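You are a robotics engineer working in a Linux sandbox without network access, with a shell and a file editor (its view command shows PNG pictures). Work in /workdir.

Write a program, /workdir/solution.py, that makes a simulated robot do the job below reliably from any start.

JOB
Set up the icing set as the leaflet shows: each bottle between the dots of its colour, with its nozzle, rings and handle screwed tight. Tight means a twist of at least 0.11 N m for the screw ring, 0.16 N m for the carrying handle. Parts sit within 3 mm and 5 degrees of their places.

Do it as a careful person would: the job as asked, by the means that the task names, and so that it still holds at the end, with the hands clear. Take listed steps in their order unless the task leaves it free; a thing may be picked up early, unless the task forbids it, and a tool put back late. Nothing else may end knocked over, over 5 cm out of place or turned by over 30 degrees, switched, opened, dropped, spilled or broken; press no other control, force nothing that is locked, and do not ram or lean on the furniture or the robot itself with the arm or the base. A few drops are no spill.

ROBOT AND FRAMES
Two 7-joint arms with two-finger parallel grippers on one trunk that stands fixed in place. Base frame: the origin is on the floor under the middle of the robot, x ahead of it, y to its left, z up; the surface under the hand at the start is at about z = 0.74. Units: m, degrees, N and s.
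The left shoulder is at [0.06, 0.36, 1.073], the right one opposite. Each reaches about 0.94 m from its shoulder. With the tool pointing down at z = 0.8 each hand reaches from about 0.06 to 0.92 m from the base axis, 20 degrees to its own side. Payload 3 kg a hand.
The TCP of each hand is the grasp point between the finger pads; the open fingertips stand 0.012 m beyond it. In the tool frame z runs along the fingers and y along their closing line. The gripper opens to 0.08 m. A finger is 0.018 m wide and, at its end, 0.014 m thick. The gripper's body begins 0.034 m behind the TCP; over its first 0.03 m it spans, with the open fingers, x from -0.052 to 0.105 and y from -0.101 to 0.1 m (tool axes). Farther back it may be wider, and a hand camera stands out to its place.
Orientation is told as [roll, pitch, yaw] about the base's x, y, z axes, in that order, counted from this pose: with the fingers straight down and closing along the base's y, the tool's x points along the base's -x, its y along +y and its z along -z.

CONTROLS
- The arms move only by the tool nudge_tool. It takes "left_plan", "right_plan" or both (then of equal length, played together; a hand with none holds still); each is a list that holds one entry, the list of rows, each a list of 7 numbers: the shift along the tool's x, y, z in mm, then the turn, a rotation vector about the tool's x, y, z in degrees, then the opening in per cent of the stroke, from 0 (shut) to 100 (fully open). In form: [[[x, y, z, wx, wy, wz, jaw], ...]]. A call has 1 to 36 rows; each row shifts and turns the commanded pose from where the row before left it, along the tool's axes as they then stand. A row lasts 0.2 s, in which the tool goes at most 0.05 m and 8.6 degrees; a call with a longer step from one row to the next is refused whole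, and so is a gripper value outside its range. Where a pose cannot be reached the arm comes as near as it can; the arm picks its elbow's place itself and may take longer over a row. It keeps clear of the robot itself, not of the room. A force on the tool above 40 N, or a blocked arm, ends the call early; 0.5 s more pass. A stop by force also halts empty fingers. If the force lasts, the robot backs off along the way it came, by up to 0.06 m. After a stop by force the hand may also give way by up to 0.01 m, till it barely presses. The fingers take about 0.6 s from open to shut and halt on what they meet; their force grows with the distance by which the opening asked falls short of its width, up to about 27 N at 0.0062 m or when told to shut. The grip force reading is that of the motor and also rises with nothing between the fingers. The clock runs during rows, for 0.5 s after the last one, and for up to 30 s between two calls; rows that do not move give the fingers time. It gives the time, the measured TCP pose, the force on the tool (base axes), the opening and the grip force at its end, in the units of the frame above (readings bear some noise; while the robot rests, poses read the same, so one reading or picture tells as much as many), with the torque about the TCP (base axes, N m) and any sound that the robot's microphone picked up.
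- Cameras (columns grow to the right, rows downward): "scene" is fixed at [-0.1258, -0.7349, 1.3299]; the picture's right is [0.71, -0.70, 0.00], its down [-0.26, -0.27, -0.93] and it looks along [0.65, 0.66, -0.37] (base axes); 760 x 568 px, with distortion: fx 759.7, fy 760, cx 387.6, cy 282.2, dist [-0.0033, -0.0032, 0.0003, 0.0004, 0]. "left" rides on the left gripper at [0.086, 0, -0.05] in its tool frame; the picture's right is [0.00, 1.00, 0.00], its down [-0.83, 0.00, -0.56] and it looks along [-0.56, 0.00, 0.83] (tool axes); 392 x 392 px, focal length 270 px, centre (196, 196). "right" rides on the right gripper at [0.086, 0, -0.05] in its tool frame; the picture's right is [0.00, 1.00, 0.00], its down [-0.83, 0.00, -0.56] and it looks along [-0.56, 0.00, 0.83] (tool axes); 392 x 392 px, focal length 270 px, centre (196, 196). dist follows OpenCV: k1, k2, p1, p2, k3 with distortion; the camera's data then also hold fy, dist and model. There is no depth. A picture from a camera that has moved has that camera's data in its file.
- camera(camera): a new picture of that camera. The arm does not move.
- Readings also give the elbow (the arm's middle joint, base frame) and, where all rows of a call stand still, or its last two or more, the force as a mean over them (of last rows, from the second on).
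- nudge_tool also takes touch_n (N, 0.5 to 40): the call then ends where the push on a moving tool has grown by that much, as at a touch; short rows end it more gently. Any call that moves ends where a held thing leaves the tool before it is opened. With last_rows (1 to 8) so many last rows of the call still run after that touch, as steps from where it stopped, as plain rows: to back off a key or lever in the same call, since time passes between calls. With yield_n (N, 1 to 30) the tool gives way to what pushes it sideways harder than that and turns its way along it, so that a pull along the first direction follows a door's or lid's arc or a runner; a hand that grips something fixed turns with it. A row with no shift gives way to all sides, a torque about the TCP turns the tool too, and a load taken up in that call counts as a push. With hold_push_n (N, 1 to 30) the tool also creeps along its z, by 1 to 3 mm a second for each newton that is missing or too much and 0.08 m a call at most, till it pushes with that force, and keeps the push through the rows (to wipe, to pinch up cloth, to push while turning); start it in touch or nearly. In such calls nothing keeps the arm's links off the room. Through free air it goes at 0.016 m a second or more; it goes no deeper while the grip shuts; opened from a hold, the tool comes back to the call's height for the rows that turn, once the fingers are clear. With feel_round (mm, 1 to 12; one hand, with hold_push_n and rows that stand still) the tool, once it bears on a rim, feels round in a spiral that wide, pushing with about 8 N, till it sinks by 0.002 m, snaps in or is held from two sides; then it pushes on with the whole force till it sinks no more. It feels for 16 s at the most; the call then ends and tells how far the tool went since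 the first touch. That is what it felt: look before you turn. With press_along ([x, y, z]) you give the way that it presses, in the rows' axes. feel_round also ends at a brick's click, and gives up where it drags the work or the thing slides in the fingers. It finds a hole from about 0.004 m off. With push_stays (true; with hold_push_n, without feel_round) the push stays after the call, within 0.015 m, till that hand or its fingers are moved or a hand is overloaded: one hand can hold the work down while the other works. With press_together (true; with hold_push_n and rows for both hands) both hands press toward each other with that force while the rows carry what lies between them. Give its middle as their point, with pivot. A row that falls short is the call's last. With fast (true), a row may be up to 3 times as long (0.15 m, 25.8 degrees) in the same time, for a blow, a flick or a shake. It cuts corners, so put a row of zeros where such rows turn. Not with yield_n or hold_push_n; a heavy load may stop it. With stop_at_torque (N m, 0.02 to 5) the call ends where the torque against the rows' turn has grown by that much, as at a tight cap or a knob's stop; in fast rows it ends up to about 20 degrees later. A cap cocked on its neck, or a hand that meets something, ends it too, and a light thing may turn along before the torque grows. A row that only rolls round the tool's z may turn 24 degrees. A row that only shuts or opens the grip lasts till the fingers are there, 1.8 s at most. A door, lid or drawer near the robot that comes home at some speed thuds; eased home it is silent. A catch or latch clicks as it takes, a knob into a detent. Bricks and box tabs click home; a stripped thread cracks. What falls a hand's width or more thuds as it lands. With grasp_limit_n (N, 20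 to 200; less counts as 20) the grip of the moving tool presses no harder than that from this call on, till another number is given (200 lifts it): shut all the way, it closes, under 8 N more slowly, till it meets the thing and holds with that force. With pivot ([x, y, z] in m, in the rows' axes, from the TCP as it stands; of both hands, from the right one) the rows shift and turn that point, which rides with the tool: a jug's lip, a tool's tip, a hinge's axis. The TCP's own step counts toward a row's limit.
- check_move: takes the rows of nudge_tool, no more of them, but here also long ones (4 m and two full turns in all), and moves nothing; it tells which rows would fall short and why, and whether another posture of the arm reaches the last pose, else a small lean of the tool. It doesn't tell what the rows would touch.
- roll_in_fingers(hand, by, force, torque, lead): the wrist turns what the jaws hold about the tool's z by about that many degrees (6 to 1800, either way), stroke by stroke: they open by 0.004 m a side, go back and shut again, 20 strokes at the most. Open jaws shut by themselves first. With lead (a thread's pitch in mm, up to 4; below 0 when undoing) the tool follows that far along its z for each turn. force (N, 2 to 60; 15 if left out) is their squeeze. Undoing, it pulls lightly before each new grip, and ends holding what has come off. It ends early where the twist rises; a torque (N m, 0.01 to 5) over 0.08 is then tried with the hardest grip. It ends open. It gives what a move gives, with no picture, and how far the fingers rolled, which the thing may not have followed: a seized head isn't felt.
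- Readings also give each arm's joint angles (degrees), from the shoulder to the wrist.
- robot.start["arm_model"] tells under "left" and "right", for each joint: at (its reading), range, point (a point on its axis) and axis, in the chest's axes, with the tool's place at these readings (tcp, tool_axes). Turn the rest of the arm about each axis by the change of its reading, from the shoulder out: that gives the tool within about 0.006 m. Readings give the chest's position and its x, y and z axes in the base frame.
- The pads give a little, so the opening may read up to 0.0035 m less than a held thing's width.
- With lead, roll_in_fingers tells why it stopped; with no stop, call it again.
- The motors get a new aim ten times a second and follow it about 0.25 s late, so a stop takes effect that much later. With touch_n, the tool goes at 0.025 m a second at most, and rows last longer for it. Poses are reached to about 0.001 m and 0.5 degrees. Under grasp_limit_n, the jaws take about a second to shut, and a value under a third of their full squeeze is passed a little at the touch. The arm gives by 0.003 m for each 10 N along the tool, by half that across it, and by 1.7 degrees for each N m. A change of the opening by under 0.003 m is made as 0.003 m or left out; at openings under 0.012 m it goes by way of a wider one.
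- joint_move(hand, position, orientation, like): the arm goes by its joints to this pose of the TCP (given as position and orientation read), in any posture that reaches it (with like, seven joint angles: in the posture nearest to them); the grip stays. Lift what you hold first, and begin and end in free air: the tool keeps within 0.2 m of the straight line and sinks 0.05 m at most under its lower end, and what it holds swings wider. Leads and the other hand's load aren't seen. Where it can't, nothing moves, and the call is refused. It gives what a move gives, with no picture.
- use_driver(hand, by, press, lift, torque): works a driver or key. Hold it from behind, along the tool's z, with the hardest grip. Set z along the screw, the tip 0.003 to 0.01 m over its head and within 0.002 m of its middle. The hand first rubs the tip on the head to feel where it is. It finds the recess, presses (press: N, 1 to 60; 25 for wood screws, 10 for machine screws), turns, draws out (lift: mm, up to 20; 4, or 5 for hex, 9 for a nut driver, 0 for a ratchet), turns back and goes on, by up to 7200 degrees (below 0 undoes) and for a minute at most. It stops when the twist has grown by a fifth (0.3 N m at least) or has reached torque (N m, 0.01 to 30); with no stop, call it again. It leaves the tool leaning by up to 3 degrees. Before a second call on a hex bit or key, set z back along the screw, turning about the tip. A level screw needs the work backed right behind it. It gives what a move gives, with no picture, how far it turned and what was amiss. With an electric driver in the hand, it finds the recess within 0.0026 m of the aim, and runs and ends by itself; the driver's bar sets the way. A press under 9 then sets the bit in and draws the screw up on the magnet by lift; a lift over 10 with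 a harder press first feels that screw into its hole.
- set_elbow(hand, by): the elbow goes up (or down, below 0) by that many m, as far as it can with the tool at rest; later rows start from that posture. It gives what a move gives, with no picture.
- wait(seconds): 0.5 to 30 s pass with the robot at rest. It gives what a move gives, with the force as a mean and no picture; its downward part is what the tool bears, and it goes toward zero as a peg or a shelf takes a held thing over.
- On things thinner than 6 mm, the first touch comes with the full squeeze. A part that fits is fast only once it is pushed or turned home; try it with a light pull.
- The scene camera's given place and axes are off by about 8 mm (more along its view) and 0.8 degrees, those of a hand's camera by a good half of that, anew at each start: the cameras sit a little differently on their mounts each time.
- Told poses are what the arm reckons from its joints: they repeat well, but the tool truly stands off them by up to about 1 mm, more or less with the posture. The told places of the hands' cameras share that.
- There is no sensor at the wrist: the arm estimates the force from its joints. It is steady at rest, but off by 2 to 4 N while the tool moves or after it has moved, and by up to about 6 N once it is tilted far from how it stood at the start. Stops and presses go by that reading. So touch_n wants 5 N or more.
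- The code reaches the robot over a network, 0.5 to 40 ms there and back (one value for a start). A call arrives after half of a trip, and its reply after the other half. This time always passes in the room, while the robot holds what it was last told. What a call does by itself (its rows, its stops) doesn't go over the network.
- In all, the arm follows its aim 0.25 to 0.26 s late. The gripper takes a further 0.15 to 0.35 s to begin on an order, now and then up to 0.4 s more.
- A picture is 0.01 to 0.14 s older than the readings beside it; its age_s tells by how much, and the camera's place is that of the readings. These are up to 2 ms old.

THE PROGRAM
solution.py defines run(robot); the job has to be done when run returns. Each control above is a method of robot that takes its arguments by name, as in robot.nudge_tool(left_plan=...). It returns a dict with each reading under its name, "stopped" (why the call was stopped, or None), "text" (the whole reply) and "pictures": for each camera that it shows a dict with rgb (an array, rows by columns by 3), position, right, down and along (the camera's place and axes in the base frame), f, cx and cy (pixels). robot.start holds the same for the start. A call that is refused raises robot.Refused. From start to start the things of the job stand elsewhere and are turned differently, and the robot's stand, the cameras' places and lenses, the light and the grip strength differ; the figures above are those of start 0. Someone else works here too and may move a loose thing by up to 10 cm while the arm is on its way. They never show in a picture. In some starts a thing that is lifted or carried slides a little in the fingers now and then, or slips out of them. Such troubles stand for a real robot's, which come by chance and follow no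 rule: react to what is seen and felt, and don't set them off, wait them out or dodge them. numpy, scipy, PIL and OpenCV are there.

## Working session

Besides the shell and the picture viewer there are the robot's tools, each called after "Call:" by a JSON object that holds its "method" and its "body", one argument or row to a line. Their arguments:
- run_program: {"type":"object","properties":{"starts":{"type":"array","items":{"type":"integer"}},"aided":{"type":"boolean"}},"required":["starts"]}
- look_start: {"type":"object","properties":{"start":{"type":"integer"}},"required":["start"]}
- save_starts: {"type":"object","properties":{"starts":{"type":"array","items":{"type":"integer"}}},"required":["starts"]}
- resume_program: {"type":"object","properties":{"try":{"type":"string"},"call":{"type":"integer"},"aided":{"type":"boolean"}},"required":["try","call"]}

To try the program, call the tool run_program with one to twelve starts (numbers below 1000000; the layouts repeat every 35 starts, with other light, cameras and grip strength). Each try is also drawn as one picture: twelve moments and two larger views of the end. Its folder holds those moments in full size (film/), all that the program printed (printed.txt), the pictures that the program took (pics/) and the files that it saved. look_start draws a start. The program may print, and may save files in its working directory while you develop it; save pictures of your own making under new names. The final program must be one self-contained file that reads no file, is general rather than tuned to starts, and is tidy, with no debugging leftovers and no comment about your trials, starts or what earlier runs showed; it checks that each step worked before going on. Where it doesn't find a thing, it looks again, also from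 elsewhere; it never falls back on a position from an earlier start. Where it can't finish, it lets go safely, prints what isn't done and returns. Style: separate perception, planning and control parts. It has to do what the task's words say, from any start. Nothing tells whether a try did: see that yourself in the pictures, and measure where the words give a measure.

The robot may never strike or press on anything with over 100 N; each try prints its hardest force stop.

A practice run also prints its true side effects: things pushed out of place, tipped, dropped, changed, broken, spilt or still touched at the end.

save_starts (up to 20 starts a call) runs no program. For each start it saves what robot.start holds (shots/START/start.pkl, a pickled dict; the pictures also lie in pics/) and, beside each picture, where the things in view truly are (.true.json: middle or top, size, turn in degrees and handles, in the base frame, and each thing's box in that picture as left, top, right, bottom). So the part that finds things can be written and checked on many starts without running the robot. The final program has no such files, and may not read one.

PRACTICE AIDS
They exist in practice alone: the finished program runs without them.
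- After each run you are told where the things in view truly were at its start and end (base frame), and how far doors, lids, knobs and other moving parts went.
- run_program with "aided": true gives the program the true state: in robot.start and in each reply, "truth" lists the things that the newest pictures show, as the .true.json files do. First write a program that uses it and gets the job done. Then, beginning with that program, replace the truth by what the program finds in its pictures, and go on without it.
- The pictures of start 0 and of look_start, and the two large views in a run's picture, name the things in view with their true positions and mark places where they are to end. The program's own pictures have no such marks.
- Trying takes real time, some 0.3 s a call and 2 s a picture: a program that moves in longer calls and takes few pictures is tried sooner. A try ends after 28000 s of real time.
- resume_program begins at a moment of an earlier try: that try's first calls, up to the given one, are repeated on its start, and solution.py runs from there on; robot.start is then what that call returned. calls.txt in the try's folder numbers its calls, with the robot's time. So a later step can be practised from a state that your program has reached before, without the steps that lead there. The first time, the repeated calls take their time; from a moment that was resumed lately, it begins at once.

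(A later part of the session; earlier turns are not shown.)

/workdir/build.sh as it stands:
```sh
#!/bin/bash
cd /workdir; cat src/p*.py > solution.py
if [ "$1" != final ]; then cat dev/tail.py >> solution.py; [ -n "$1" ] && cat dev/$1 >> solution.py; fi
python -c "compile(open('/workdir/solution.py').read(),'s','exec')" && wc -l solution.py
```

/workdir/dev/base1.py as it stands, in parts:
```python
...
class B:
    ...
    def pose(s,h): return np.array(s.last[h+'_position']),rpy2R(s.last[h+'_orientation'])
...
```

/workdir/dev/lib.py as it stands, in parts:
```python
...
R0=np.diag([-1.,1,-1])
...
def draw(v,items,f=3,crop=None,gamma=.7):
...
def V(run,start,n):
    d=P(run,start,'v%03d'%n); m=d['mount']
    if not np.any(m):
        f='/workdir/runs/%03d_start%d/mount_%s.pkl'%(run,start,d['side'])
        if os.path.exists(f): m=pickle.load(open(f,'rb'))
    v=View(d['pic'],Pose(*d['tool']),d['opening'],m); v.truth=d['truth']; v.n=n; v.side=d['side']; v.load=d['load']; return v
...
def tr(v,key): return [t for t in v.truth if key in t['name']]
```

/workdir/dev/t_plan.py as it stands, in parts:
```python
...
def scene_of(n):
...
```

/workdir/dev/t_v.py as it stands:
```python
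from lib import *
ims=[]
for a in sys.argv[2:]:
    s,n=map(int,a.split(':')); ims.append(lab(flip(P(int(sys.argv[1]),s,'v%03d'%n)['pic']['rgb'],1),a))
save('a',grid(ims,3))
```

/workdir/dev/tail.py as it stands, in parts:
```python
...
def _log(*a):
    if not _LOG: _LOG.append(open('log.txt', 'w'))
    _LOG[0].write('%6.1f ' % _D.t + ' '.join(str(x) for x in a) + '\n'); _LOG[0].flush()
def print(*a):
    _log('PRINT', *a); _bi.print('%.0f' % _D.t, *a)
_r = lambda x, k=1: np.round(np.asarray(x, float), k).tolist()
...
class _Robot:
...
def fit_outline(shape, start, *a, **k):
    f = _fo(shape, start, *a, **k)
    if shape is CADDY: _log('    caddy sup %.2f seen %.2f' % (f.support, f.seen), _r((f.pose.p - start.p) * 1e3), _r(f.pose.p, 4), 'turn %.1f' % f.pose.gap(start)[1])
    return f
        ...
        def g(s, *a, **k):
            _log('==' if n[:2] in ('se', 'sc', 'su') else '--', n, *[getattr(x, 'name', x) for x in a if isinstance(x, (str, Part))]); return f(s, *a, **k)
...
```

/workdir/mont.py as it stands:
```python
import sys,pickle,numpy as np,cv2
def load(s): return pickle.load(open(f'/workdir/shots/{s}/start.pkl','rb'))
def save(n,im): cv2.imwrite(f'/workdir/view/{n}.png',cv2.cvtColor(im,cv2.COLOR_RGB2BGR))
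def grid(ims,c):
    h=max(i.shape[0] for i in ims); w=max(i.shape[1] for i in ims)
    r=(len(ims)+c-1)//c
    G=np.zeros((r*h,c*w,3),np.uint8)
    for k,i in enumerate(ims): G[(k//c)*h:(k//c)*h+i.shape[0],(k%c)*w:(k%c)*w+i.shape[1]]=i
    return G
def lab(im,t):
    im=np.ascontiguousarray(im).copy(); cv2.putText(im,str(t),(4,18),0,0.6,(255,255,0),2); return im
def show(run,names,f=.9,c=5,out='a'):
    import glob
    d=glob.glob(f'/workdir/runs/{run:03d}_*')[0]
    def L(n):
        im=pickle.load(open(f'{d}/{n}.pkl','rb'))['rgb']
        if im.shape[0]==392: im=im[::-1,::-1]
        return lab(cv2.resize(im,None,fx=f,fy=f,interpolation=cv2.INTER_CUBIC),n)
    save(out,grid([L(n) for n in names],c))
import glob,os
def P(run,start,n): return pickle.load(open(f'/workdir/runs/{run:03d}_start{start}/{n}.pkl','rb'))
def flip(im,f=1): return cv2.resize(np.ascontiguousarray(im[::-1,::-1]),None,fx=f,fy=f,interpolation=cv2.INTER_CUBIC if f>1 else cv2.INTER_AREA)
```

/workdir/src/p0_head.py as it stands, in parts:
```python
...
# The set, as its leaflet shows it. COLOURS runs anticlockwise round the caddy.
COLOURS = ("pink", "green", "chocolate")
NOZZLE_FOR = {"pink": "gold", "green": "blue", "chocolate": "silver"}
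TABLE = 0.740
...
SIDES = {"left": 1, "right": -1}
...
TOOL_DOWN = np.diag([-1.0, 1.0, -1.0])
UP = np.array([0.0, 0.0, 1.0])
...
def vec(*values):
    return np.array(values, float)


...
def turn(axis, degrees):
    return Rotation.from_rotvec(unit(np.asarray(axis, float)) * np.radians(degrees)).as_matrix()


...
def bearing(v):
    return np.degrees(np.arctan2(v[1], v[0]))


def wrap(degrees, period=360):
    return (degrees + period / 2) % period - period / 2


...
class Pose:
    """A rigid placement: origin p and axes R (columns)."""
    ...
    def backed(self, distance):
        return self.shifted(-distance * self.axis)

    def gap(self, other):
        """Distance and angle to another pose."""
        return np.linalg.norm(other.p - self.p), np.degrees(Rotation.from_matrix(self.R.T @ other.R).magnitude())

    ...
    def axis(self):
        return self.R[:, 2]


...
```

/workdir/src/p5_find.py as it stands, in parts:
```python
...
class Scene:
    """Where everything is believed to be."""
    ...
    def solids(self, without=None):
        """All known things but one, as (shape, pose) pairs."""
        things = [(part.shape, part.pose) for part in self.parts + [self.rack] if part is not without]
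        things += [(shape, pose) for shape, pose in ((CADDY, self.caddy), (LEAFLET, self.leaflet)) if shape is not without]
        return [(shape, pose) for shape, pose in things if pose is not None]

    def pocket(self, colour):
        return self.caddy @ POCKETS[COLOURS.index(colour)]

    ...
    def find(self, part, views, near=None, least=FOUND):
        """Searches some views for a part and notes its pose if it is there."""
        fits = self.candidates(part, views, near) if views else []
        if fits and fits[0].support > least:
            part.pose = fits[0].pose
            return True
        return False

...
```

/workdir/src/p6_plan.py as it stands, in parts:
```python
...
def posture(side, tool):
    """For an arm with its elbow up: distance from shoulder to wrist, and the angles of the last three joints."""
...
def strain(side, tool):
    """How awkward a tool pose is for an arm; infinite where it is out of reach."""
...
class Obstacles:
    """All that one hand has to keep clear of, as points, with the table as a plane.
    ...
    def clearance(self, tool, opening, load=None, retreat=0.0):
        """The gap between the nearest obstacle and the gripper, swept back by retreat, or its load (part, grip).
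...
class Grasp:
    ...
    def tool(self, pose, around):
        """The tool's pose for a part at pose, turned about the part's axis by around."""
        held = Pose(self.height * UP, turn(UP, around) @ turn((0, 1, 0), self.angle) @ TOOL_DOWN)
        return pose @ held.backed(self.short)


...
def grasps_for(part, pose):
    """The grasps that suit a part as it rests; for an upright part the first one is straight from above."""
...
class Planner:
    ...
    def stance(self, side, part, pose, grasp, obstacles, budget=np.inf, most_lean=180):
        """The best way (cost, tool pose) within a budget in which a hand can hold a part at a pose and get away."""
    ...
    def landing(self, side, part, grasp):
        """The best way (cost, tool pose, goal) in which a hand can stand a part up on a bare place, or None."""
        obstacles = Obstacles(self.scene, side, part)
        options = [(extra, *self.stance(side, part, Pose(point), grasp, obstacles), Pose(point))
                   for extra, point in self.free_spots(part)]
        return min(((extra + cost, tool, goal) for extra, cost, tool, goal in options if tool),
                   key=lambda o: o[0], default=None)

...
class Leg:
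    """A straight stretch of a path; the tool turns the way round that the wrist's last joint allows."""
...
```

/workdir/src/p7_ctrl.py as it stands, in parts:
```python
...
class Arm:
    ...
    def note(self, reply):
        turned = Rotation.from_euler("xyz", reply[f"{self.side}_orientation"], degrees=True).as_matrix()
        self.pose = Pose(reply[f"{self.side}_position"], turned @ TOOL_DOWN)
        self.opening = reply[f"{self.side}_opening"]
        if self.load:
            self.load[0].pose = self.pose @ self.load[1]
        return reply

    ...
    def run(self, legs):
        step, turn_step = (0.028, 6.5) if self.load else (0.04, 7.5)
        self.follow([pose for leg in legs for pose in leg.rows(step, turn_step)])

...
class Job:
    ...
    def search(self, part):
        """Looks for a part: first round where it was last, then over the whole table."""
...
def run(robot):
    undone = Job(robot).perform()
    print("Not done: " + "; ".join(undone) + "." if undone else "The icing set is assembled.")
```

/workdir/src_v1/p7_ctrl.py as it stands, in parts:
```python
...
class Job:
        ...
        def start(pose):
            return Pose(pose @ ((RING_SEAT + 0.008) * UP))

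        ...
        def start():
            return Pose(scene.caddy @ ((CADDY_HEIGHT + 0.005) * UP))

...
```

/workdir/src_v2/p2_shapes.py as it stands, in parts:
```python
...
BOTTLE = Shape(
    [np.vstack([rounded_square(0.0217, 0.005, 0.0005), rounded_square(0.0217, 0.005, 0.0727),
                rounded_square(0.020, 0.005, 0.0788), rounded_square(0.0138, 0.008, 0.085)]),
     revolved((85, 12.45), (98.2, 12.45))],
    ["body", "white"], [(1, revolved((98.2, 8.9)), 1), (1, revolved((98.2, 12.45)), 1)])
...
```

```bash
cd /workdir; grep -n "plan chocolate" runs/014_start6/log.txt | sed -n 2,8p | cut -c1-120; cd dev; cat > t_b6.py <<'E'
from t_plan import *
S=scene_of(6); Pl=Planner(S)
for c in COLOURS[:2]: S.bottles[c].pose=S.pocket(c); S.bottles[c].seated=True
part=S.bottles['chocolate']; part.pose=None
vs=[V(14,6,n) for n in (29,30)]
S.find(part,vs,vec(.54,.37,.76)); print(part.pose.p,part.pose.R.round(2))
for side in SIDES:
    ob=Obstacles(S,side,part)
    print(side,[(g.angle,round(float(Pl.stance(side,part,part.pose,g,ob,8,45)[0]),1),Pl.landing(side,part,g) and round(Pl.landing(side,part,g)[0],1)) for g in grasps_for(part,part.pose)])
save('a',grid([draw(v,[(BOTTLE,part.pose)],2,500) for v in vs],2))
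E
python t_b6.py | sed 's/np.float64//g'
```

```text
143: 158.3     plan chocolate bottle 0.1s ('left', 'cost 2.75', {'height': 0.064, 'angle': 68, 'width': 0.0439, 'opening
153: 169.5     plan chocolate bottle 0.0s None
154: 169.5     plan chocolate bottle 0.0s None
155: 169.5     plan chocolate bottle 0.0s None
156: 169.5     plan chocolate bottle 0.0s None
157: 169.5     plan chocolate bottle 0.0s None
158: 169.5     plan chocolate bottle 0.0s None
[0.57511049 0.37788588 0.76155749] [[-0.02  0.09 -1.  ]
 [-0.   -1.   -0.09]
 [-1.    0.    0.02]]
left [(-55, 8.0, None), (55, 8.0, (1.4)), (68, 8.0, (1.4)), (-68, 8.0, None), (-80, 8.0, None), (80, 8.0, (1.6)), (-90, 8.0, None), (90, 8.0, None)]
right [(-55, 8.0, None), (55, 8.0, (1.9)), (68, 8.0, (2.0)), (-68, 8.0, None), (-80, 8.0, None), (80, 8.0, (2.1)), (-90, 8.0, None), (90, 8.0, None)]
```

View /workdir/view/a.png

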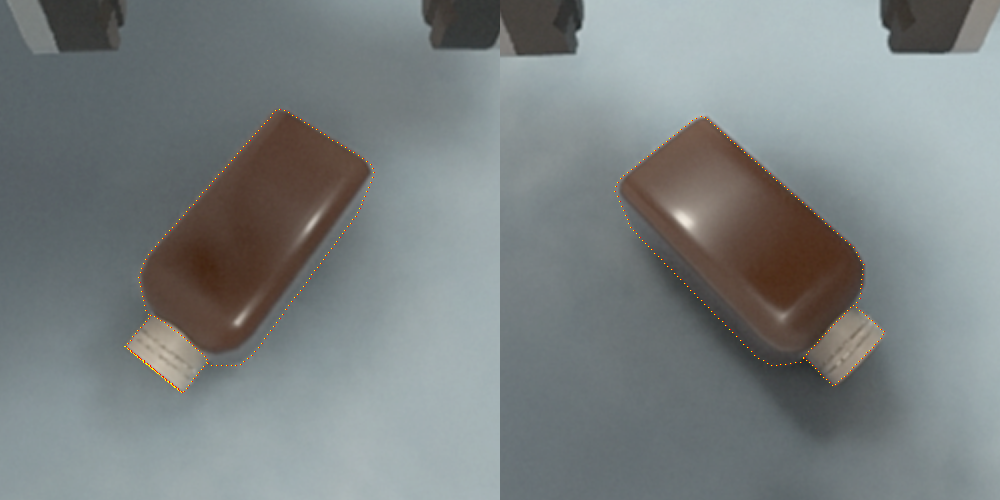

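```bash
cd /workdir/dev; cat >> t_b6.py <<'E'
ob=Obstacles(S,'left',part)
for g in grasps_for(part,part.pose):
    for ar in (0,180):
        t=g.tool(part.pose,ar)
        if t.axis[2]<-.5: print(g.angle,ar,t.p.round(3),np.round(posture('left',t),2),strain('left',t),strain('left',t.backed(.1)),ob.clearance(t,g.opening,retreat=.1))
E
python t_b6.py | sed 's/np.float64//g' | tail -8
```

```text
-55 0 [0.511 0.372 0.763] [  0.42 174.16  15.46   3.22] inf inf 0.019376798918939734
55 180 [0.511 0.372 0.763] [  0.42 174.16  15.46 183.22] inf inf -0.011149488449459507
68 180 [0.511 0.372 0.763] [   0.34 -178.51   21.05  179.9 ] inf inf 0.013914794978117321
-68 0 [0.511 0.372 0.763] [ 3.4000e-01 -1.7851e+02  2.1050e+01 -1.0000e-01] inf inf 0.022607576738510663
-80 0 [0.511 0.372 0.763] [  0.35 162.74   2.06  12.96] inf inf 0.025203458265427806
80 180 [0.511 0.372 0.763] [  0.35 162.74   2.06 192.96] inf inf 0.025203458265427806
-90 0 [0.511 0.372 0.763] [  0.38  -0.52  13.97 176.94] inf 1.0383314310999203 0.026701479459393166
90 180 [0.511 0.372 0.763] [ 0.38 -0.52 13.97 -3.06] inf 0.41929762606329224 0.026701479459393166
```

```bash
cd /workdir; python - <<'E'
import pickle
S=pickle.load(open('shots/0/start.pkl','rb')); m=S['arm_model']['right']
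print([ (j['range']) for j in (m['joints'] if 'joints' in m else m)] if 1 else m)
E
cat > dev/x_bend.py <<'E'

def _run(robot):
    job = Job(robot); arm = job.arms['right']
    def go(p, R):
        try:
            arm.run([Leg('right', arm.aim, Pose(p, R))]); ok = 'ok'
        except Setback as e: ok = str(e)[:30]
        t = Pose(p, R); r = robot.wait(seconds=0.5); arm.note(r)
        _log('POSE', _r(p, 2), _r(t.axis, 2), ok, _r(t.gap(arm.pose), 4), _r(posture('right', t), 2), _r(r['right_joint angles'], 0))
    for p in (vec(0.51, -0.40, 0.80), vec(0.40, -0.36, 0.80)):
        go(p + 0.1 * UP, TOOL_DOWN); go(p, TOOL_DOWN)
        for lean in (12, 24, 36, 45): go(p, turn((0, 1, 0), -lean) @ TOOL_DOWN)
        for d in (30, 60, 90, 0, -45, -90): go(p, turn(UP, d) @ turn((0, 1, 0), -30) @ TOOL_DOWN)
        go(p, TOOL_DOWN)
E
./build.sh x_bend.py
```

```text
1911 solution.pyTraceback (most recent call last):
  File "<stdin>", line 3, in <module>
TypeError: string indices must be integers, not 'str'
```

Call:
{"method": "run_program", "body": {
  "starts": [1]
}}

```text
start 1: the program ran to its end; ended at 69 s after 52 calls; force stops 0; side effects: none; picture: runs/015_start1/film.png
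truly, at the start (base frame, m): marble caddy middle [0.567, 0.215, 0.764], turned 95.0 degrees; chocolate icing bottle middle [0.51, 0.466, 0.789], turned -53.0 degrees; silver star nozzle middle [0.676, -0.076, 0.767], turned -91.0 degrees; pink icing bottle middle [0.672, 0.405, 0.789], turned -69.0 degrees; gold round nozzle middle [0.678, 0.034, 0.767], turned -91.0 degrees; green icing bottle middle [0.501, 0.382, 0.789], turned -125.0 degrees; blue leaf nozzle middle [0.677, -0.021, 0.767], turned -91.0 degrees; screw ring middle [0.569, 0.071, 0.747], turned -71.0 degrees; screw ring middle [0.475, -0.018, 0.747], turned -88.0 degrees; screw ring middle [0.596, -0.037, 0.747], turned -70.0 degrees; carrying handle middle [0.675, -0.134, 0.824], turned -91.0 degrees; nozzle rack middle [0.676, -0.051, 0.753], turned -91.0 degrees; icing set leaflet middle [0.843, 0.301, 0.873], turned -83.0 degrees
truly, at the end (base frame, m): marble caddy middle [0.567, 0.215, 0.764], turned 95.0 degrees; chocolate icing bottle middle [0.51, 0.466, 0.789], turned -53.0 degrees; silver star nozzle middle [0.676, -0.076, 0.767], turned -91.0 degrees; pink icing bottle middle [0.672, 0.405, 0.789], turned -69.0 degrees; gold round nozzle middle [0.678, 0.034, 0.767], turned -91.0 degrees; green icing bottle middle [0.501, 0.382, 0.789], turned -125.0 degrees; blue leaf nozzle middle [0.677, -0.021, 0.767], turned -91.0 degrees; screw ring middle [0.569, 0.071, 0.747], turned -71.0 degrees; screw ring middle [0.475, -0.018, 0.747], turned -88.0 degrees; screw ring middle [0.596, -0.037, 0.747], turned -70.0 degrees; carrying handle middle [0.675, -0.134, 0.824], turned -91.0 degrees; nozzle rack middle [0.676, -0.051, 0.753], turned -91.0 degrees; icing set leaflet middle [0.843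, 0.301, 0.873], turned -83.0 degrees
sim 69 real 57 calls 52 views 0
```

```bash
cd /workdir; grep POSE runs/015_start1/log.txt | sed 's/  */ /g; s/\.0,/,/g; s/\.0\]/]/g' | cut -c7-; python -c "
import pickle
m=pickle.load(open('shots/0/start.pkl','rb'))['arm_model']['right']; print(type(m), [ (k,v['range']) for k,v in m.items() if isinstance(v,dict) and 'range' in v] or str(m)[:300])"
```

```text
OSE [0.51, -0.4, 0.9] [0, 0, -1] ok [0.0007, 0] [0.37, -0, 32.34, -5.08] [-1, 1, -4, 146, 0, 32, -5]
OSE [0.51, -0.4, 0.8] [0, 0, -1] ok [0.0002, 0] [0.37, -0, 16.99, -5.08] [-2, 17, -3, 146, 3, 17, -7]
OSE [0.51, -0.4, 0.8] [0.21, 0, -0.98] ok [0.0011, 0.1414] [0.34, 144.3, 2.44, -151.05] [-8, 18, 3, 152, 7, -2, -11]
POSE [0.51, -0.4, 0.8] [0.41, 0, -0.91] ok [0.0005, 0.2179] [0.32, -176.29, 19.4, -180.73] [-17, 22, 12, 156, 4, -22, -11]
POSE [0.51, -0.4, 0.8] [0.59, 0, -0.81] the right arm fell short [0.0008, 5.8027] [0.4, 171.07, 14.4, -174.39] [-19, 26, 12, 158, 2, -33, -11]
POSE [0.51, -0.4, 0.8] [0.71, 0, -0.71] the right arm fell short [0.002, 14.8011] [0.37, 171.99, 27.6, -176.6] [-19, 26, 12, 158, 2, -33, -11]
POSE [0.51, -0.4, 0.8] [0.43, 0.25, -0.87] ok [0.001, 0.2829] [0.37, 123.47, 18.05, -152.42] [-47, 29, 24, 152, -43, -21, -15]
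POSE [0.51, -0.4, 0.8] [0.25, 0.43, -0.87] ok [0.0007, 0.1999] [0.38, 79.11, 28.2, -142.83] [-89, 53, 58, 145, -60, 15, -42]
POSE [0.51, -0.4, 0.8] [0, 0.5, -0.87] ok [0.0004, 0.3604] [0.41, 49.71, 39.93, -145.57] [-92, 64, 66, 137, -52, 42, -76]
POSE [0.51, -0.4, 0.8] [0.5, 0, -0.87] ok [0.0009, 0.4123] [0.42, 176.09, 6.57, -176.89] [-79, 41, 57, 143, -133, 22, 94]
POSE [0.51, -0.4, 0.8] [0.35, -0.35, -0.87] ok [0.0011, 0.1414] [0.36, -115.39, 19.56, -209.94] [-84, 59, 73, 148, -118, 66, 119]
POSE [0.51, -0.4, 0.8] [0, -0.5, -0.87] the right arm fell short [0.0014, 26.3986] [0.4, -58.36, 35.96, -216.41] [-89, 99, 80, 147, -128, 106, 119]
POSE [0.51, -0.4, 0.8] [0, 0, -1] the right arm fell short [0.0028, 69.4216] [0.37, -0, 16.99, -5.08] [-90, 99, 80, 147, -128, 106, 119]
POSE [0.4, -0.36, 0.9] [0, 0, -1] the right arm fell short [0.1554, 69.4216] [0.25, 0, 29.75, 0] [-90, 99, 80, 147, -128, 106, 119]
POSE [0.4, -0.36, 0.8] [0, 0, -1] the right arm fell short [0.1199, 69.8703] [0.26, 0, 7.55, 0] [-90, 99, 80, 147, -128, 105, 119]
POSE [0.4, -0.36, 0.8] [0.21, 0, -0.98] ok [0.001, 0.2273] [0.23, 180, 13.18, -180] [-109, 77, 74, 163, -112, 66, 58]
POSE [0.4, -0.36, 0.8] [0.41, 0, -0.91] ok [0.0008, 0.3] [0.34, 180, 6.61, -180] [-114, 77, 68, 167, -131, 60, 62]
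POSE [0.4, -0.36, 0.8] [0.59, 0, -0.81] ok [0.0004, 0.2889] [0.29, 180, 23.14, -180] [-118, 78, 60, 169, -152, 53, 68]
POSE [0.4, -0.36, 0.8] [0.71, 0, -0.71] the right arm fell short [0.0014, 2.1095] [0.26, 180, 36.79, -180] [-115, 72, 60, 168, -164, 48, 80]
POSE [0.4, -0.36, 0.8] [0.43, 0.25, -0.87] ok [0.0005, 0.2646] [0.29, 138.76, 19.6, -163.57] [-102, 52, 61, 158, -134, 19, 50]
POSE [0.4, -0.36, 0.8] [0.25, 0.43, -0.87] ok [0.0003, 0.1732] [0.28, 98.14, 26.52, -157.68] [-67, 33, 33, 149, -120, -14, 22]
POSE [0.4, -0.36, 0.8] [0, 0.5, -0.87] ok [0.0003, 0.2236] [0.31, 62.33, 34.08, -155.7] [-41, 35, 18, 131, -147, -33, 35]
POSE [0.4, -0.36, 0.8] [0.5, 0, -0.87] ok [0.0004, 0.2828] [0.32, 180, 14.67, -180] [-100, 47, 69, 163, -141, 35, 94]
POSE [0.4, -0.36, 0.8] [0.35, -0.35, -0.87] ok [0.0001, 0.1999] [0.28, -118.62, 23.14, -199.78] [-98, 78, 74, 168, -130, 88, 119]
POSE [0.4, -0.36, 0.8] [0, -0.5, -0.87] the right arm fell short [0.0023, 32.9999] [0.31, -62.33, 34.08, -204.3] [-101, 99, 72, 167, -134, 109, 119]
POSE [0.4, -0.36, 0.8] [0, 0, -1] the right arm fell short [0.0045, 63.5705] [0.26, 0, 7.55, 0] [-102, 99, 72, 167, -134, 108, 119]
<class 'dict'> {'at': [15.22, 8.29, 5.26, 112.42, -0.86, 59.35, 20.88], 'range': [[-164.0, 164.0], [-99.0, 99.0], [-164.0, 164.0], [6.0, 174.0], [-164.0, 164.0], [-33.0, 179.0], [-209.0, 119.0]], 'point': [[0.06, -0.36, 0.0], [0.06, -0.36, 0.0], [0.1039, -0.348, 0.3127], [0.1804, -0.3194, 0.3009], [0.5288, -0.1879
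```

```bash
cd /workdir; for s in 7 8 10; do grep -B3 "fell short\|had been" runs/014_start$s/log.txt | grep -v "view \|^--\|held\|plan\|== \|-- " | sed "s/'//g; s/  */ /g" | cut -c1-170; done; echo; ./L 14 7 240 262 170 | grep -v "refit [^r]"; python - <<'E'
import re,glob,numpy as np
J=[]
for f in glob.glob('/workdir/runs/014*/log.txt'):
    for l in open(f):
        m=re.search(r'#\d+ \w+ ([lr]) .* j([-0-9,]+)',l)
        if m: J.append(np.array(list(map(float,m[2].split(','))))*(np.array([1,1,1,1,1,1,1]) if m[1]=='l' else np.array([-1,1,-1,1,-1,1,-1])))
J=np.array(J); print(np.percentile(J,[0,1,10,50,90,99,100],axis=0).round())
E
```

```text
 187.5 TRUE silver star nozzle [0.612, 0.042, 0.888] yaw 84.0 tilt 0 was [0.745, -0.186, 0.767]
 187.5 refit chocolate bottle [28] sup 0.47 seen 0.81 moved [1.0, 0.6, -0.5] at [0.6125, 0.0433, 0.7971] tilt 0.4 err [0.5, -0.7, -1.9] tilt 0 yaw 6.3
 187.5 PRINT Setback: the chocolate bottle was not where it had been.
 197.8 #107 nudge r 4 [0.4398, 0.0209, 0.8639] [0.0, -12.0, -180.0] F [-0.7, -0.1, -1.0] op 0.034 j-8,32,52,122,-23,48,-122 
 203.5 #108 nudge r 26 [0.3359, -0.4694, 1.0802] [-0.0, -0.0, -0.0] F [-0.1, -0.9, 0.2] op 0.034 j-56,-55,29,158,24,75,-44 
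 203.5 PRINT Setback: the right arm fell short.
 170.7 TRUE blue leaf nozzle [0.63, 0.141, 0.89] yaw -34.0 tilt 2 was [0.795, -0.079, 0.767]
 170.7 refit green bottle [25] sup 0.32 seen 0.87 moved [-0.7, -0.7, 0.5] at [0.6293, 0.14, 0.7999] tilt 0.3 err [-0.7, 1.0, 0.9] tilt 0 yaw -5.4
 170.7 PRINT Setback: the green bottle was not where it had been.
 179.8 #92 nudge r 4 [0.4084, 0.2279, 0.8623] [-0.0, -8.0, 130.0] F [-0.5, 1.7, -1.9] op 0.0342 j19,49,46,97,-34,48,-54 
 184.4 #93 nudge r 20 [0.3359, -0.4685, 1.0828] [0.0, 0.0, -0.0] F [0.4, -0.1, -0.8] op 0.0342 j-46,-52,21,158,18,73,-38 
 184.4 PRINT Setback: the right arm fell short.
 89.8 INSERTED pink bottle [-0.6, -0.3, 0.9]
 91.7 #37 nudge l 1 [0.7195, 0.0558, 0.821] [-0.0, 1.0, -91.0] F [-0.3, 0.3, -0.9] op 0.0568 j10,52,19,80,-20,52,-56 
 93.0 #38 nudge l 4 [0.7193, 0.0523, 0.9164] [-0.0, 0.0, -91.0] F [-1.1, -0.8, -2.3] op 0.0568 j9,44,22,80,-17,61,-57 
 93.0 PRINT Setback: the left arm fell short.
 249.8 INSERTED silver nozzle [1.9, 1.9, 1.2]
 251.3 #118 nudge r 1 [0.6746, 0.1431, 0.8657] [-0.0, -14.0, 71.0] F [1.2, 0.4, -1.6] op 0.0342 j26,54,17,71,-9,44,-30 
 252.7 #119 nudge r 4 [0.6662, 0.1198, 0.958] [-0.0, -14.0, 71.0] F [0.3, -0.4, -2.2] op 0.0342 j23,43,19,78,-7,49,-31 
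 252.7 PRINT Setback: the right arm fell short.
 257.2 #120 nudge r 19 [0.3382, -0.4677, 1.0838] [-0.0, 0.0, -0.0] F [-0.2, 1.2, -1.6] op 0.0342 j-16,-48,-4,158,-4,70,-17 
 257.2 PRINT Setback: the right arm fell short.
 268.7 TRUE silver star nozzle [0.672, 0.143, 0.889] yaw 66.0 tilt 0 was [0.675, 0.143, 0.861]
 268.7 refit chocolate bottle [32] sup 0.43 seen 0.81 moved [0.1, -0.0, -0.8] at [0.6729, 0.1418, 0.7966] tilt 0.1 err [-1.1, -1.2, -2.4] tilt 0 yaw 3.6
 268.7 PRINT Setback: the chocolate bottle was not where it had been.

 244.2 #128 nudge l 26 [0.6133,-0.1082,0.8544] [-0.0,0.0,-90.0] F [-0.5,0.0,-1.1] op 0.0497 
 244.2 refit ring [35] sup 0.85 seen 1.00 moved [1.3,-0.2,0.3] at [0.5424,-0.077,0.7474] tilt 0.2 err [1.4,0.0,0.4] tilt 0
 244.2 refit ring [35] sup 0.86 seen 1.00 moved [0.6,-0.1,0.1] at [0.6132,-0.1089,0.7473] tilt 0.2 err [0.2,0.1,0.3] tilt 0
 245.5 #130 nudge l 3 [0.6138,-0.1097,0.7954] [-0.0,0.0,-90.0] F [-1.4,0.0,0.1] op 0.0467 
 248.8 #131 nudge l 14 {touch_n: 12} [0.6142,-0.109,0.7546] [-0.0,0.0,-90.0] F [-0.6,0.4,0.1] op 0.0467 
 249.9 #132 nudge l 1 [0.6143,-0.1089,0.7548] [-0.0,0.0,-90.0] F [-0.5,0.3,0.2] op 0.0 
 249.9 PRINT Setback: the fingers did not close on the ring.
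 251.0 #133 nudge l 1 [0.6143,-0.1089,0.7548] [-0.0,0.0,-90.0] F [-0.6,0.3,0.2] op 0.0473 
 252.3 #134 nudge l 4 [0.6139,-0.1087,0.8547] [-0.0,0.0,-90.0] F [-0.8,1.0,-1.1] op 0.0473 
 252.3 == screw_ring green
 252.3 plan ring 0.2s (left,cost 0.15,{height: 0.015,angle: 0,width: 0.0332,opening: 0.047,short: 0.0},[0.541,-0.077,0.755],[0.57,0.05,33.37,28.3],[0.631,0.139,0.86],[0.5
 252.3 -- take ring
 254.0 #135 nudge l 4 [0.5407,-0.0765,0.8548] [0.0,0.0,-70.0] F [-0.3,-0.2,-1.5] op 0.0502 
 254.0 refit ring [36] sup 0.04 seen 1.00 moved [1.7,-3.1,0.2] at [0.6149,-0.112,0.7475] tilt 0.2 err [49.9,20.0,0.5] tilt 0
 254.0 find ring [36] 0.9s | 0.91 at [0.5651,-0.1313,0.7471] tilt 0.1 err [0.1,0.7,0.1] tilt 0 | 0.66 at [0.5651,-0.1313,0.7485] tilt 179.9 err [0.1,0.7,1.5] tilt 0
 254.0 refit ring [36] sup 0.87 seen 1.00 moved [0.4,0.3,0.2] at [0.5416,-0.0766,0.7473] tilt 0.2 err [0.6,0.4,0.3] tilt 0
 256.0 #137 nudge l 3 [0.5419,-0.0769,0.7947] [0.0,0.0,-70.0] F [1.5,1.7,1.0] op 0.0473 
 259.3 #138 nudge l 14 {touch_n: 12} [0.5421,-0.0772,0.7555] [0.0,0.0,-70.0] F [0.1,-0.2,-0.1] op 0.0473 
 260.9 #139 nudge l 1 [0.5421,-0.0772,0.7557] [0.0,0.0,-70.0] F [0.1,-0.3,-0.1] op 0.0327 
[[ -74.  -83. -142.   45.  -67.   21. -209.]
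 [ -41.  -61. -135.   54.  -55.   25. -157.]
 [ -28.  -44.  -43.   66.  -30.   34.  -62.]
 [  -4.   34.    6.  102.   -4.   51.   -6.]
 [  22.   58.   30.  140.   36.   70.   50.]
 [ 115.   70.   46.  158.   49.   92.  107.]
 [ 143.   75.   55.  159.   57.  114.  156.]]
```

```bash
cd /workdir/dev; cat > t_j.py <<'E'
from lib import *
import re
D=[]
for f in sorted(glob.glob('/workdir/runs/%s*/log.txt'%sys.argv[1])):
    for l in open(f):
        m=re.search(r'#\d+ (\w+) ([lr]) .*?(\[[^\]]*\]) (\[[^\]]*\]) F.* j([-0-9,]+)',l)
        if m:
            side='left' if m[2]=='l' else 'right'; j=np.array(list(map(float,m[5].split(','))))
            t=Pose(eval(m[3]),Rotation.from_euler('xyz',eval(m[4]),degrees=True).as_matrix()@R0); po=posture(side,t); sg=-SIDES[side]
            d=(j[4]*sg-po[1],j[5]-po[2],j[6]*sg-po[3]); D.append(d)
            if abs(d[2])>45 or j[6]<-200 or j[6]>115: print(f[14:28],l[:20].strip(),m[2],t.p.round(2),m[4],m[5],np.round(po,1))
print(np.percentile(D,[0,1,10,50,90,99,100],axis=0).round())
E
python t_j.py 014 | cut -c1-170 | tail -22; python t_v.py 14 7:28 8:25 10:32
```

```text
014_start1/log 208.2   #106 nudge l [0.57 0.07 0.85] [0.0, 0.0, 80.0] 17,25,13,120,-9,36,116 [   0.5   -0.    35.5 -109.6]
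014_start1/log 273.1   #118 roll_ l [0.62 0.22 0.85] [0.0, -0.0, 119.0] -28,32,42,119,-33,41,-205 [   0.5    0.    35.  -132.9]
014_start1/log 375.1   #136 roll_ l [0.53 0.26 0.85] [0.0, -0.0, 120.0] -38,19,47,139,-27,31,-209 [   0.4    0.    27.3 -131.7]
014_start1/log 478.7   #154 roll_ l [0.54 0.16 0.85] [0.0, 0.0, 110.0] -30,27,50,132,-36,36,-204 [   0.4   -0.    30.1 -132.1]
014_start4/log 377.3   #140 roll_ r [0.63 0.04 0.86] [0.0, 1.0, -90.0] 45,42,-12,91,11,48,119 [  0.6   1.1  47.5 124.4]
014_start7/log 317.6   #147 roll_ l [0.63 0.14 0.85] [0.0, 1.0, 110.0] -28,44,53,111,-46,49,-200 [   0.5   -1.3   37.  -130. ]
014_start9/log 630.4   #190 roll_ l [0.62 0.1  0.91] [-0.0, -0.0, 110.0] -22,35,51,111,-35,52,-203 [   0.5    0.    44.5 -134.8]
[[-55. -24. -39.]
 [-48.  -1. -32.]
 [-33.  -0. -17.]
 [  4.   1.  -3.]
 [ 27.   7.  15.]
 [ 57.  16.  31.]
 [ 67.  22. 341.]]
```

View /workdir/view/a.png

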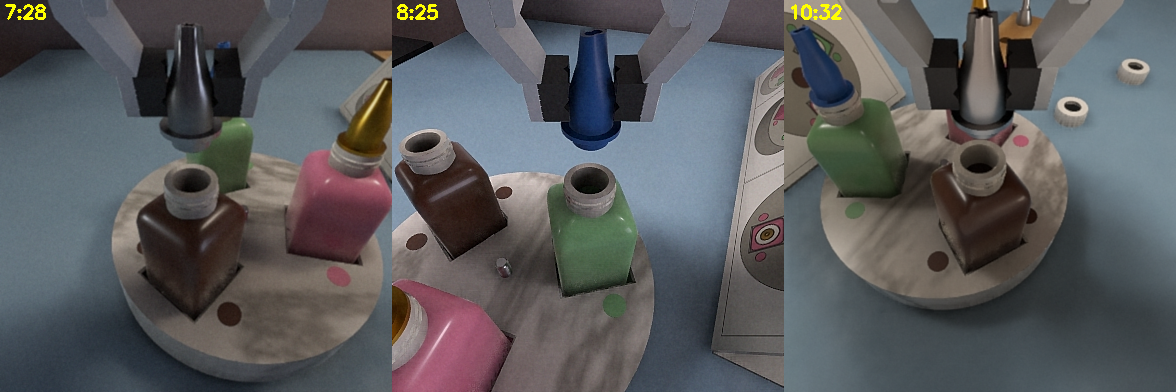

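```bash
cd /workdir; grep -h "refit [a-z]* bottle\|held [a-z]* bottle" runs/014_start8/log.txt | sed "s/'//g; s/  */ /g; s/at \[[^]]*\]//" | grep green | cut -c1-150; grep -h "caddy sup" runs/014_start8/log.txt | head -5; grep -h "refit [a-z]* bottle" runs/014_start{7,10}/log.txt | sed "s/'//g; s/  */ /g; s/at \[[^]]*\]//" | grep choc | cut -c1-150
```

```text
 93.3 refit green bottle [15] sup 0.85 seen 1.00 moved [0.5, 0.3, 1.6]  tilt 0.4 err [0.4, -0.1, -0.3] tilt 0 yaw -0.4
 104.5 held green bottle 16 sup 0.76 base moved [0.3, 0.2, 1.9] turn [0.2, -0.2, 0.1]  tilt 0.2 err [0.1, 0.6, 1.1] tilt 0 yaw -0.4
 111.2 refit green bottle [17] sup 0.93 seen 0.89 moved [0.5, 0.5, -0.4]  tilt 0.1 err [-0.2, 0.7, 0.5] tilt 0 yaw -0.6
 170.7 refit green bottle [25] sup 0.32 seen 0.87 moved [-0.7, -0.7, 0.5]  tilt 0.3 err [-0.7, 1.0, 0.9] tilt 0 yaw -5.4
 190.3 refit green bottle [27, 28] sup 0.81 seen 0.81 moved [0.8, 0.1, -0.7]  tilt 0.2 err [0.2, 0.4, -0.3] tilt 0 yaw -0.4
 259.1 refit green bottle [36] sup 0.90 seen 0.81 moved [-0.8, -1.5, -0.2]  tilt 0.3 err [-0.5, -0.8, -0.6] tilt 0 yaw -0.2
 339.8 refit green bottle [50] sup 0.75 seen 0.35 moved [-0.2, 1.1, 1.6]  tilt 0.1 err [-0.6, 0.1, 1.0] tilt 0 yaw -0.7
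  84.2     caddy sup 0.74 seen 0.57 [0.1, 0.7, -0.4] [0.5829, 0.1098, 0.7403] turn 0.0
 104.5     caddy sup 0.75 seen 0.45 [0.2, -0.5, 0.5] [0.5831, 0.1093, 0.7408] turn 0.1
 124.5     caddy sup 0.78 seen 0.44 [0.5, 0.6, -0.1] [0.5836, 0.1099, 0.7407] turn 0.3
 190.3     caddy sup 0.82 seen 0.56 [-0.9, -0.8, -0.0] [0.5827, 0.1091, 0.7406] turn 0.6
 190.3     caddy sup 0.82 seen 0.57 [0.0, -0.0, 0.0] [0.5828, 0.1091, 0.7406] turn 0.2
 97.1 refit chocolate bottle [18] sup 0.79 seen 1.00 moved [0.2, 0.1, -0.4]  tilt 0.2 err [-0.1, 0.4, -0.7] tilt 0 yaw -0.1
 119.7 refit chocolate bottle [20] sup 0.78 seen 0.89 moved [0.3, -0.3, -1.3]  tilt 0.1 err [-0.3, -1.2, -1.5] tilt 0 yaw -0.2
 187.5 refit chocolate bottle [28] sup 0.47 seen 0.81 moved [1.0, 0.6, -0.5]  tilt 0.4 err [0.5, -0.7, -1.9] tilt 0 yaw 6.3
 209.7 refit chocolate bottle [30, 31] sup 0.79 seen 0.85 moved [0.1, 0.1, 0.3]  tilt 0.1 err [-0.2, -0.4, -0.4] tilt 0 yaw 0.1
 228.5 refit chocolate bottle [33] sup 0.81 seen 0.68 moved [0.4, 0.7, -0.2]  tilt 0.3 err [-0.0, 0.5, -0.6] tilt 0 yaw -1.3
 378.3 refit chocolate bottle [40] sup 0.52 seen 0.30 moved [-0.2, -1.0, 0.2]  tilt 0.3 err [-0.2, -0.4, -0.4] tilt 0 yaw -1.4
 119.4 refit chocolate bottle [17] sup 0.88 seen 1.00 moved [-1.1, -0.3, -0.4]  tilt 0.0 err [-0.3, -0.6, -0.6] tilt 0 yaw -0.2
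 136.1 refit chocolate bottle [19] sup 0.86 seen 0.88 moved [-1.4, -0.1, -1.1]  tilt 0.0 err [0.3, -1.2, -0.7] tilt 0 yaw 0.7
 229.6 refit chocolate bottle [30] sup 0.57 seen 0.86 moved [0.1, 1.4, -0.6]  tilt 0.1 err [-0.2, -1.2, -1.6] tilt 0 yaw 3.7
 268.7 refit chocolate bottle [32] sup 0.43 seen 0.81 moved [0.1, -0.0, -0.8]  tilt 0.1 err [-1.1, -1.2, -2.4] tilt 0 yaw 3.6
 283.8 refit chocolate bottle [34, 35] sup 0.83 seen 0.91 moved [0.6, -0.3, 1.4]  tilt 0.2 err [-0.3, -1.1, 0.7] tilt 0 yaw -0.1
 298.5 refit chocolate bottle [37] sup 0.82 seen 0.73 moved [0.2, 0.4, -0.8]  tilt 0.5 err [-0.1, -1.0, -0.1] tilt 0 yaw 0.1
 562.4 refit chocolate bottle [48] sup 0.72 seen 0.37 moved [0.1, -0.3, -0.2]  tilt 0.5 err [-0.1, -1.4, -0.3] tilt 0 yaw 1.1
```

```bash
cd /workdir/dev; cat > t_bf.py <<'E'
from lib import *
ims=[]
for s,n,col in ((8,25,'green'),(7,28,'chocolate'),(10,32,'chocolate')):
    v=V(14,s,n); S=Scene(); t=tr(v,'caddy')[0]; S.caddy=Pose(vec(*t['centre'][:2],TABLE),turn(UP,t['yaw']-90))
    for c in COLOURS:
        tt=tr(v,c+' icing')
        if tt: S.bottles[c].pose=Pose(vec(*tt[0]['centre'][:2],.750),turn(UP,tt[0]['yaw']))
    part=S.bottles[col]; p0=part.pose
    for reach,yaw in ((7,5),(4,5),(2,5),(7,1),(4,1)):
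        f=fit_outline(BOTTLE,p0,[v],vec(.003,.003,.0007,.3,.3,yaw),reach,blockers=S.solids(part)); print(s,reach,yaw,'%.2f'%f.support,((f.pose.p-p0.p)*1e3).round(1),round(wrap(bearing(f.pose.R[:,0])-bearing(p0.R[:,0]),90),1),end=' | ')
    print(); ims.append(draw(v,[(BOTTLE,p0)],2.5,480))
save('a',grid(ims,3))
E
python t_bf.py
```

```text
8 7 5 0.91 [-0.7 -1.5 -0.8] -0.6 | 8 4 5 0.91 [-0.7 -1.5 -0.8] -0.6 | 8 2 5 0.91 [-0.7 -1.5 -0.8] -0.6 | 8 7 1 0.91 [-0.8 -1.5 -0.8] -0.4 | 8 4 1 0.91 [-0.8 -1.5 -0.8] -0.4 | 
7 7 5 0.84 [-0.1  0.1 -0. ] -0.1 | 7 4 5 0.84 [-0.1  0.1 -0. ] -0.1 | 7 2 5 0.84 [-0.1  0.1 -0. ] -0.1 | 7 7 1 0.84 [-0.1  0.1 -0. ] -0.0 | 7 4 1 0.84 [-0.1  0.1 -0. ] -0.0 | 
10 7 5 0.76 [ 0.3 -1.4  0.3] -0.0 | 10 4 5 0.76 [ 0.3 -1.3  0.4] -0.0 | 10 2 5 0.76 [ 0.3 -1.4  0.3] -0.0 | 10 7 1 0.76 [ 0.3 -1.4  0.3] -0.0 | 10 4 1 0.76 [ 0.3 -1.3  0.3] -0.0 | 
```

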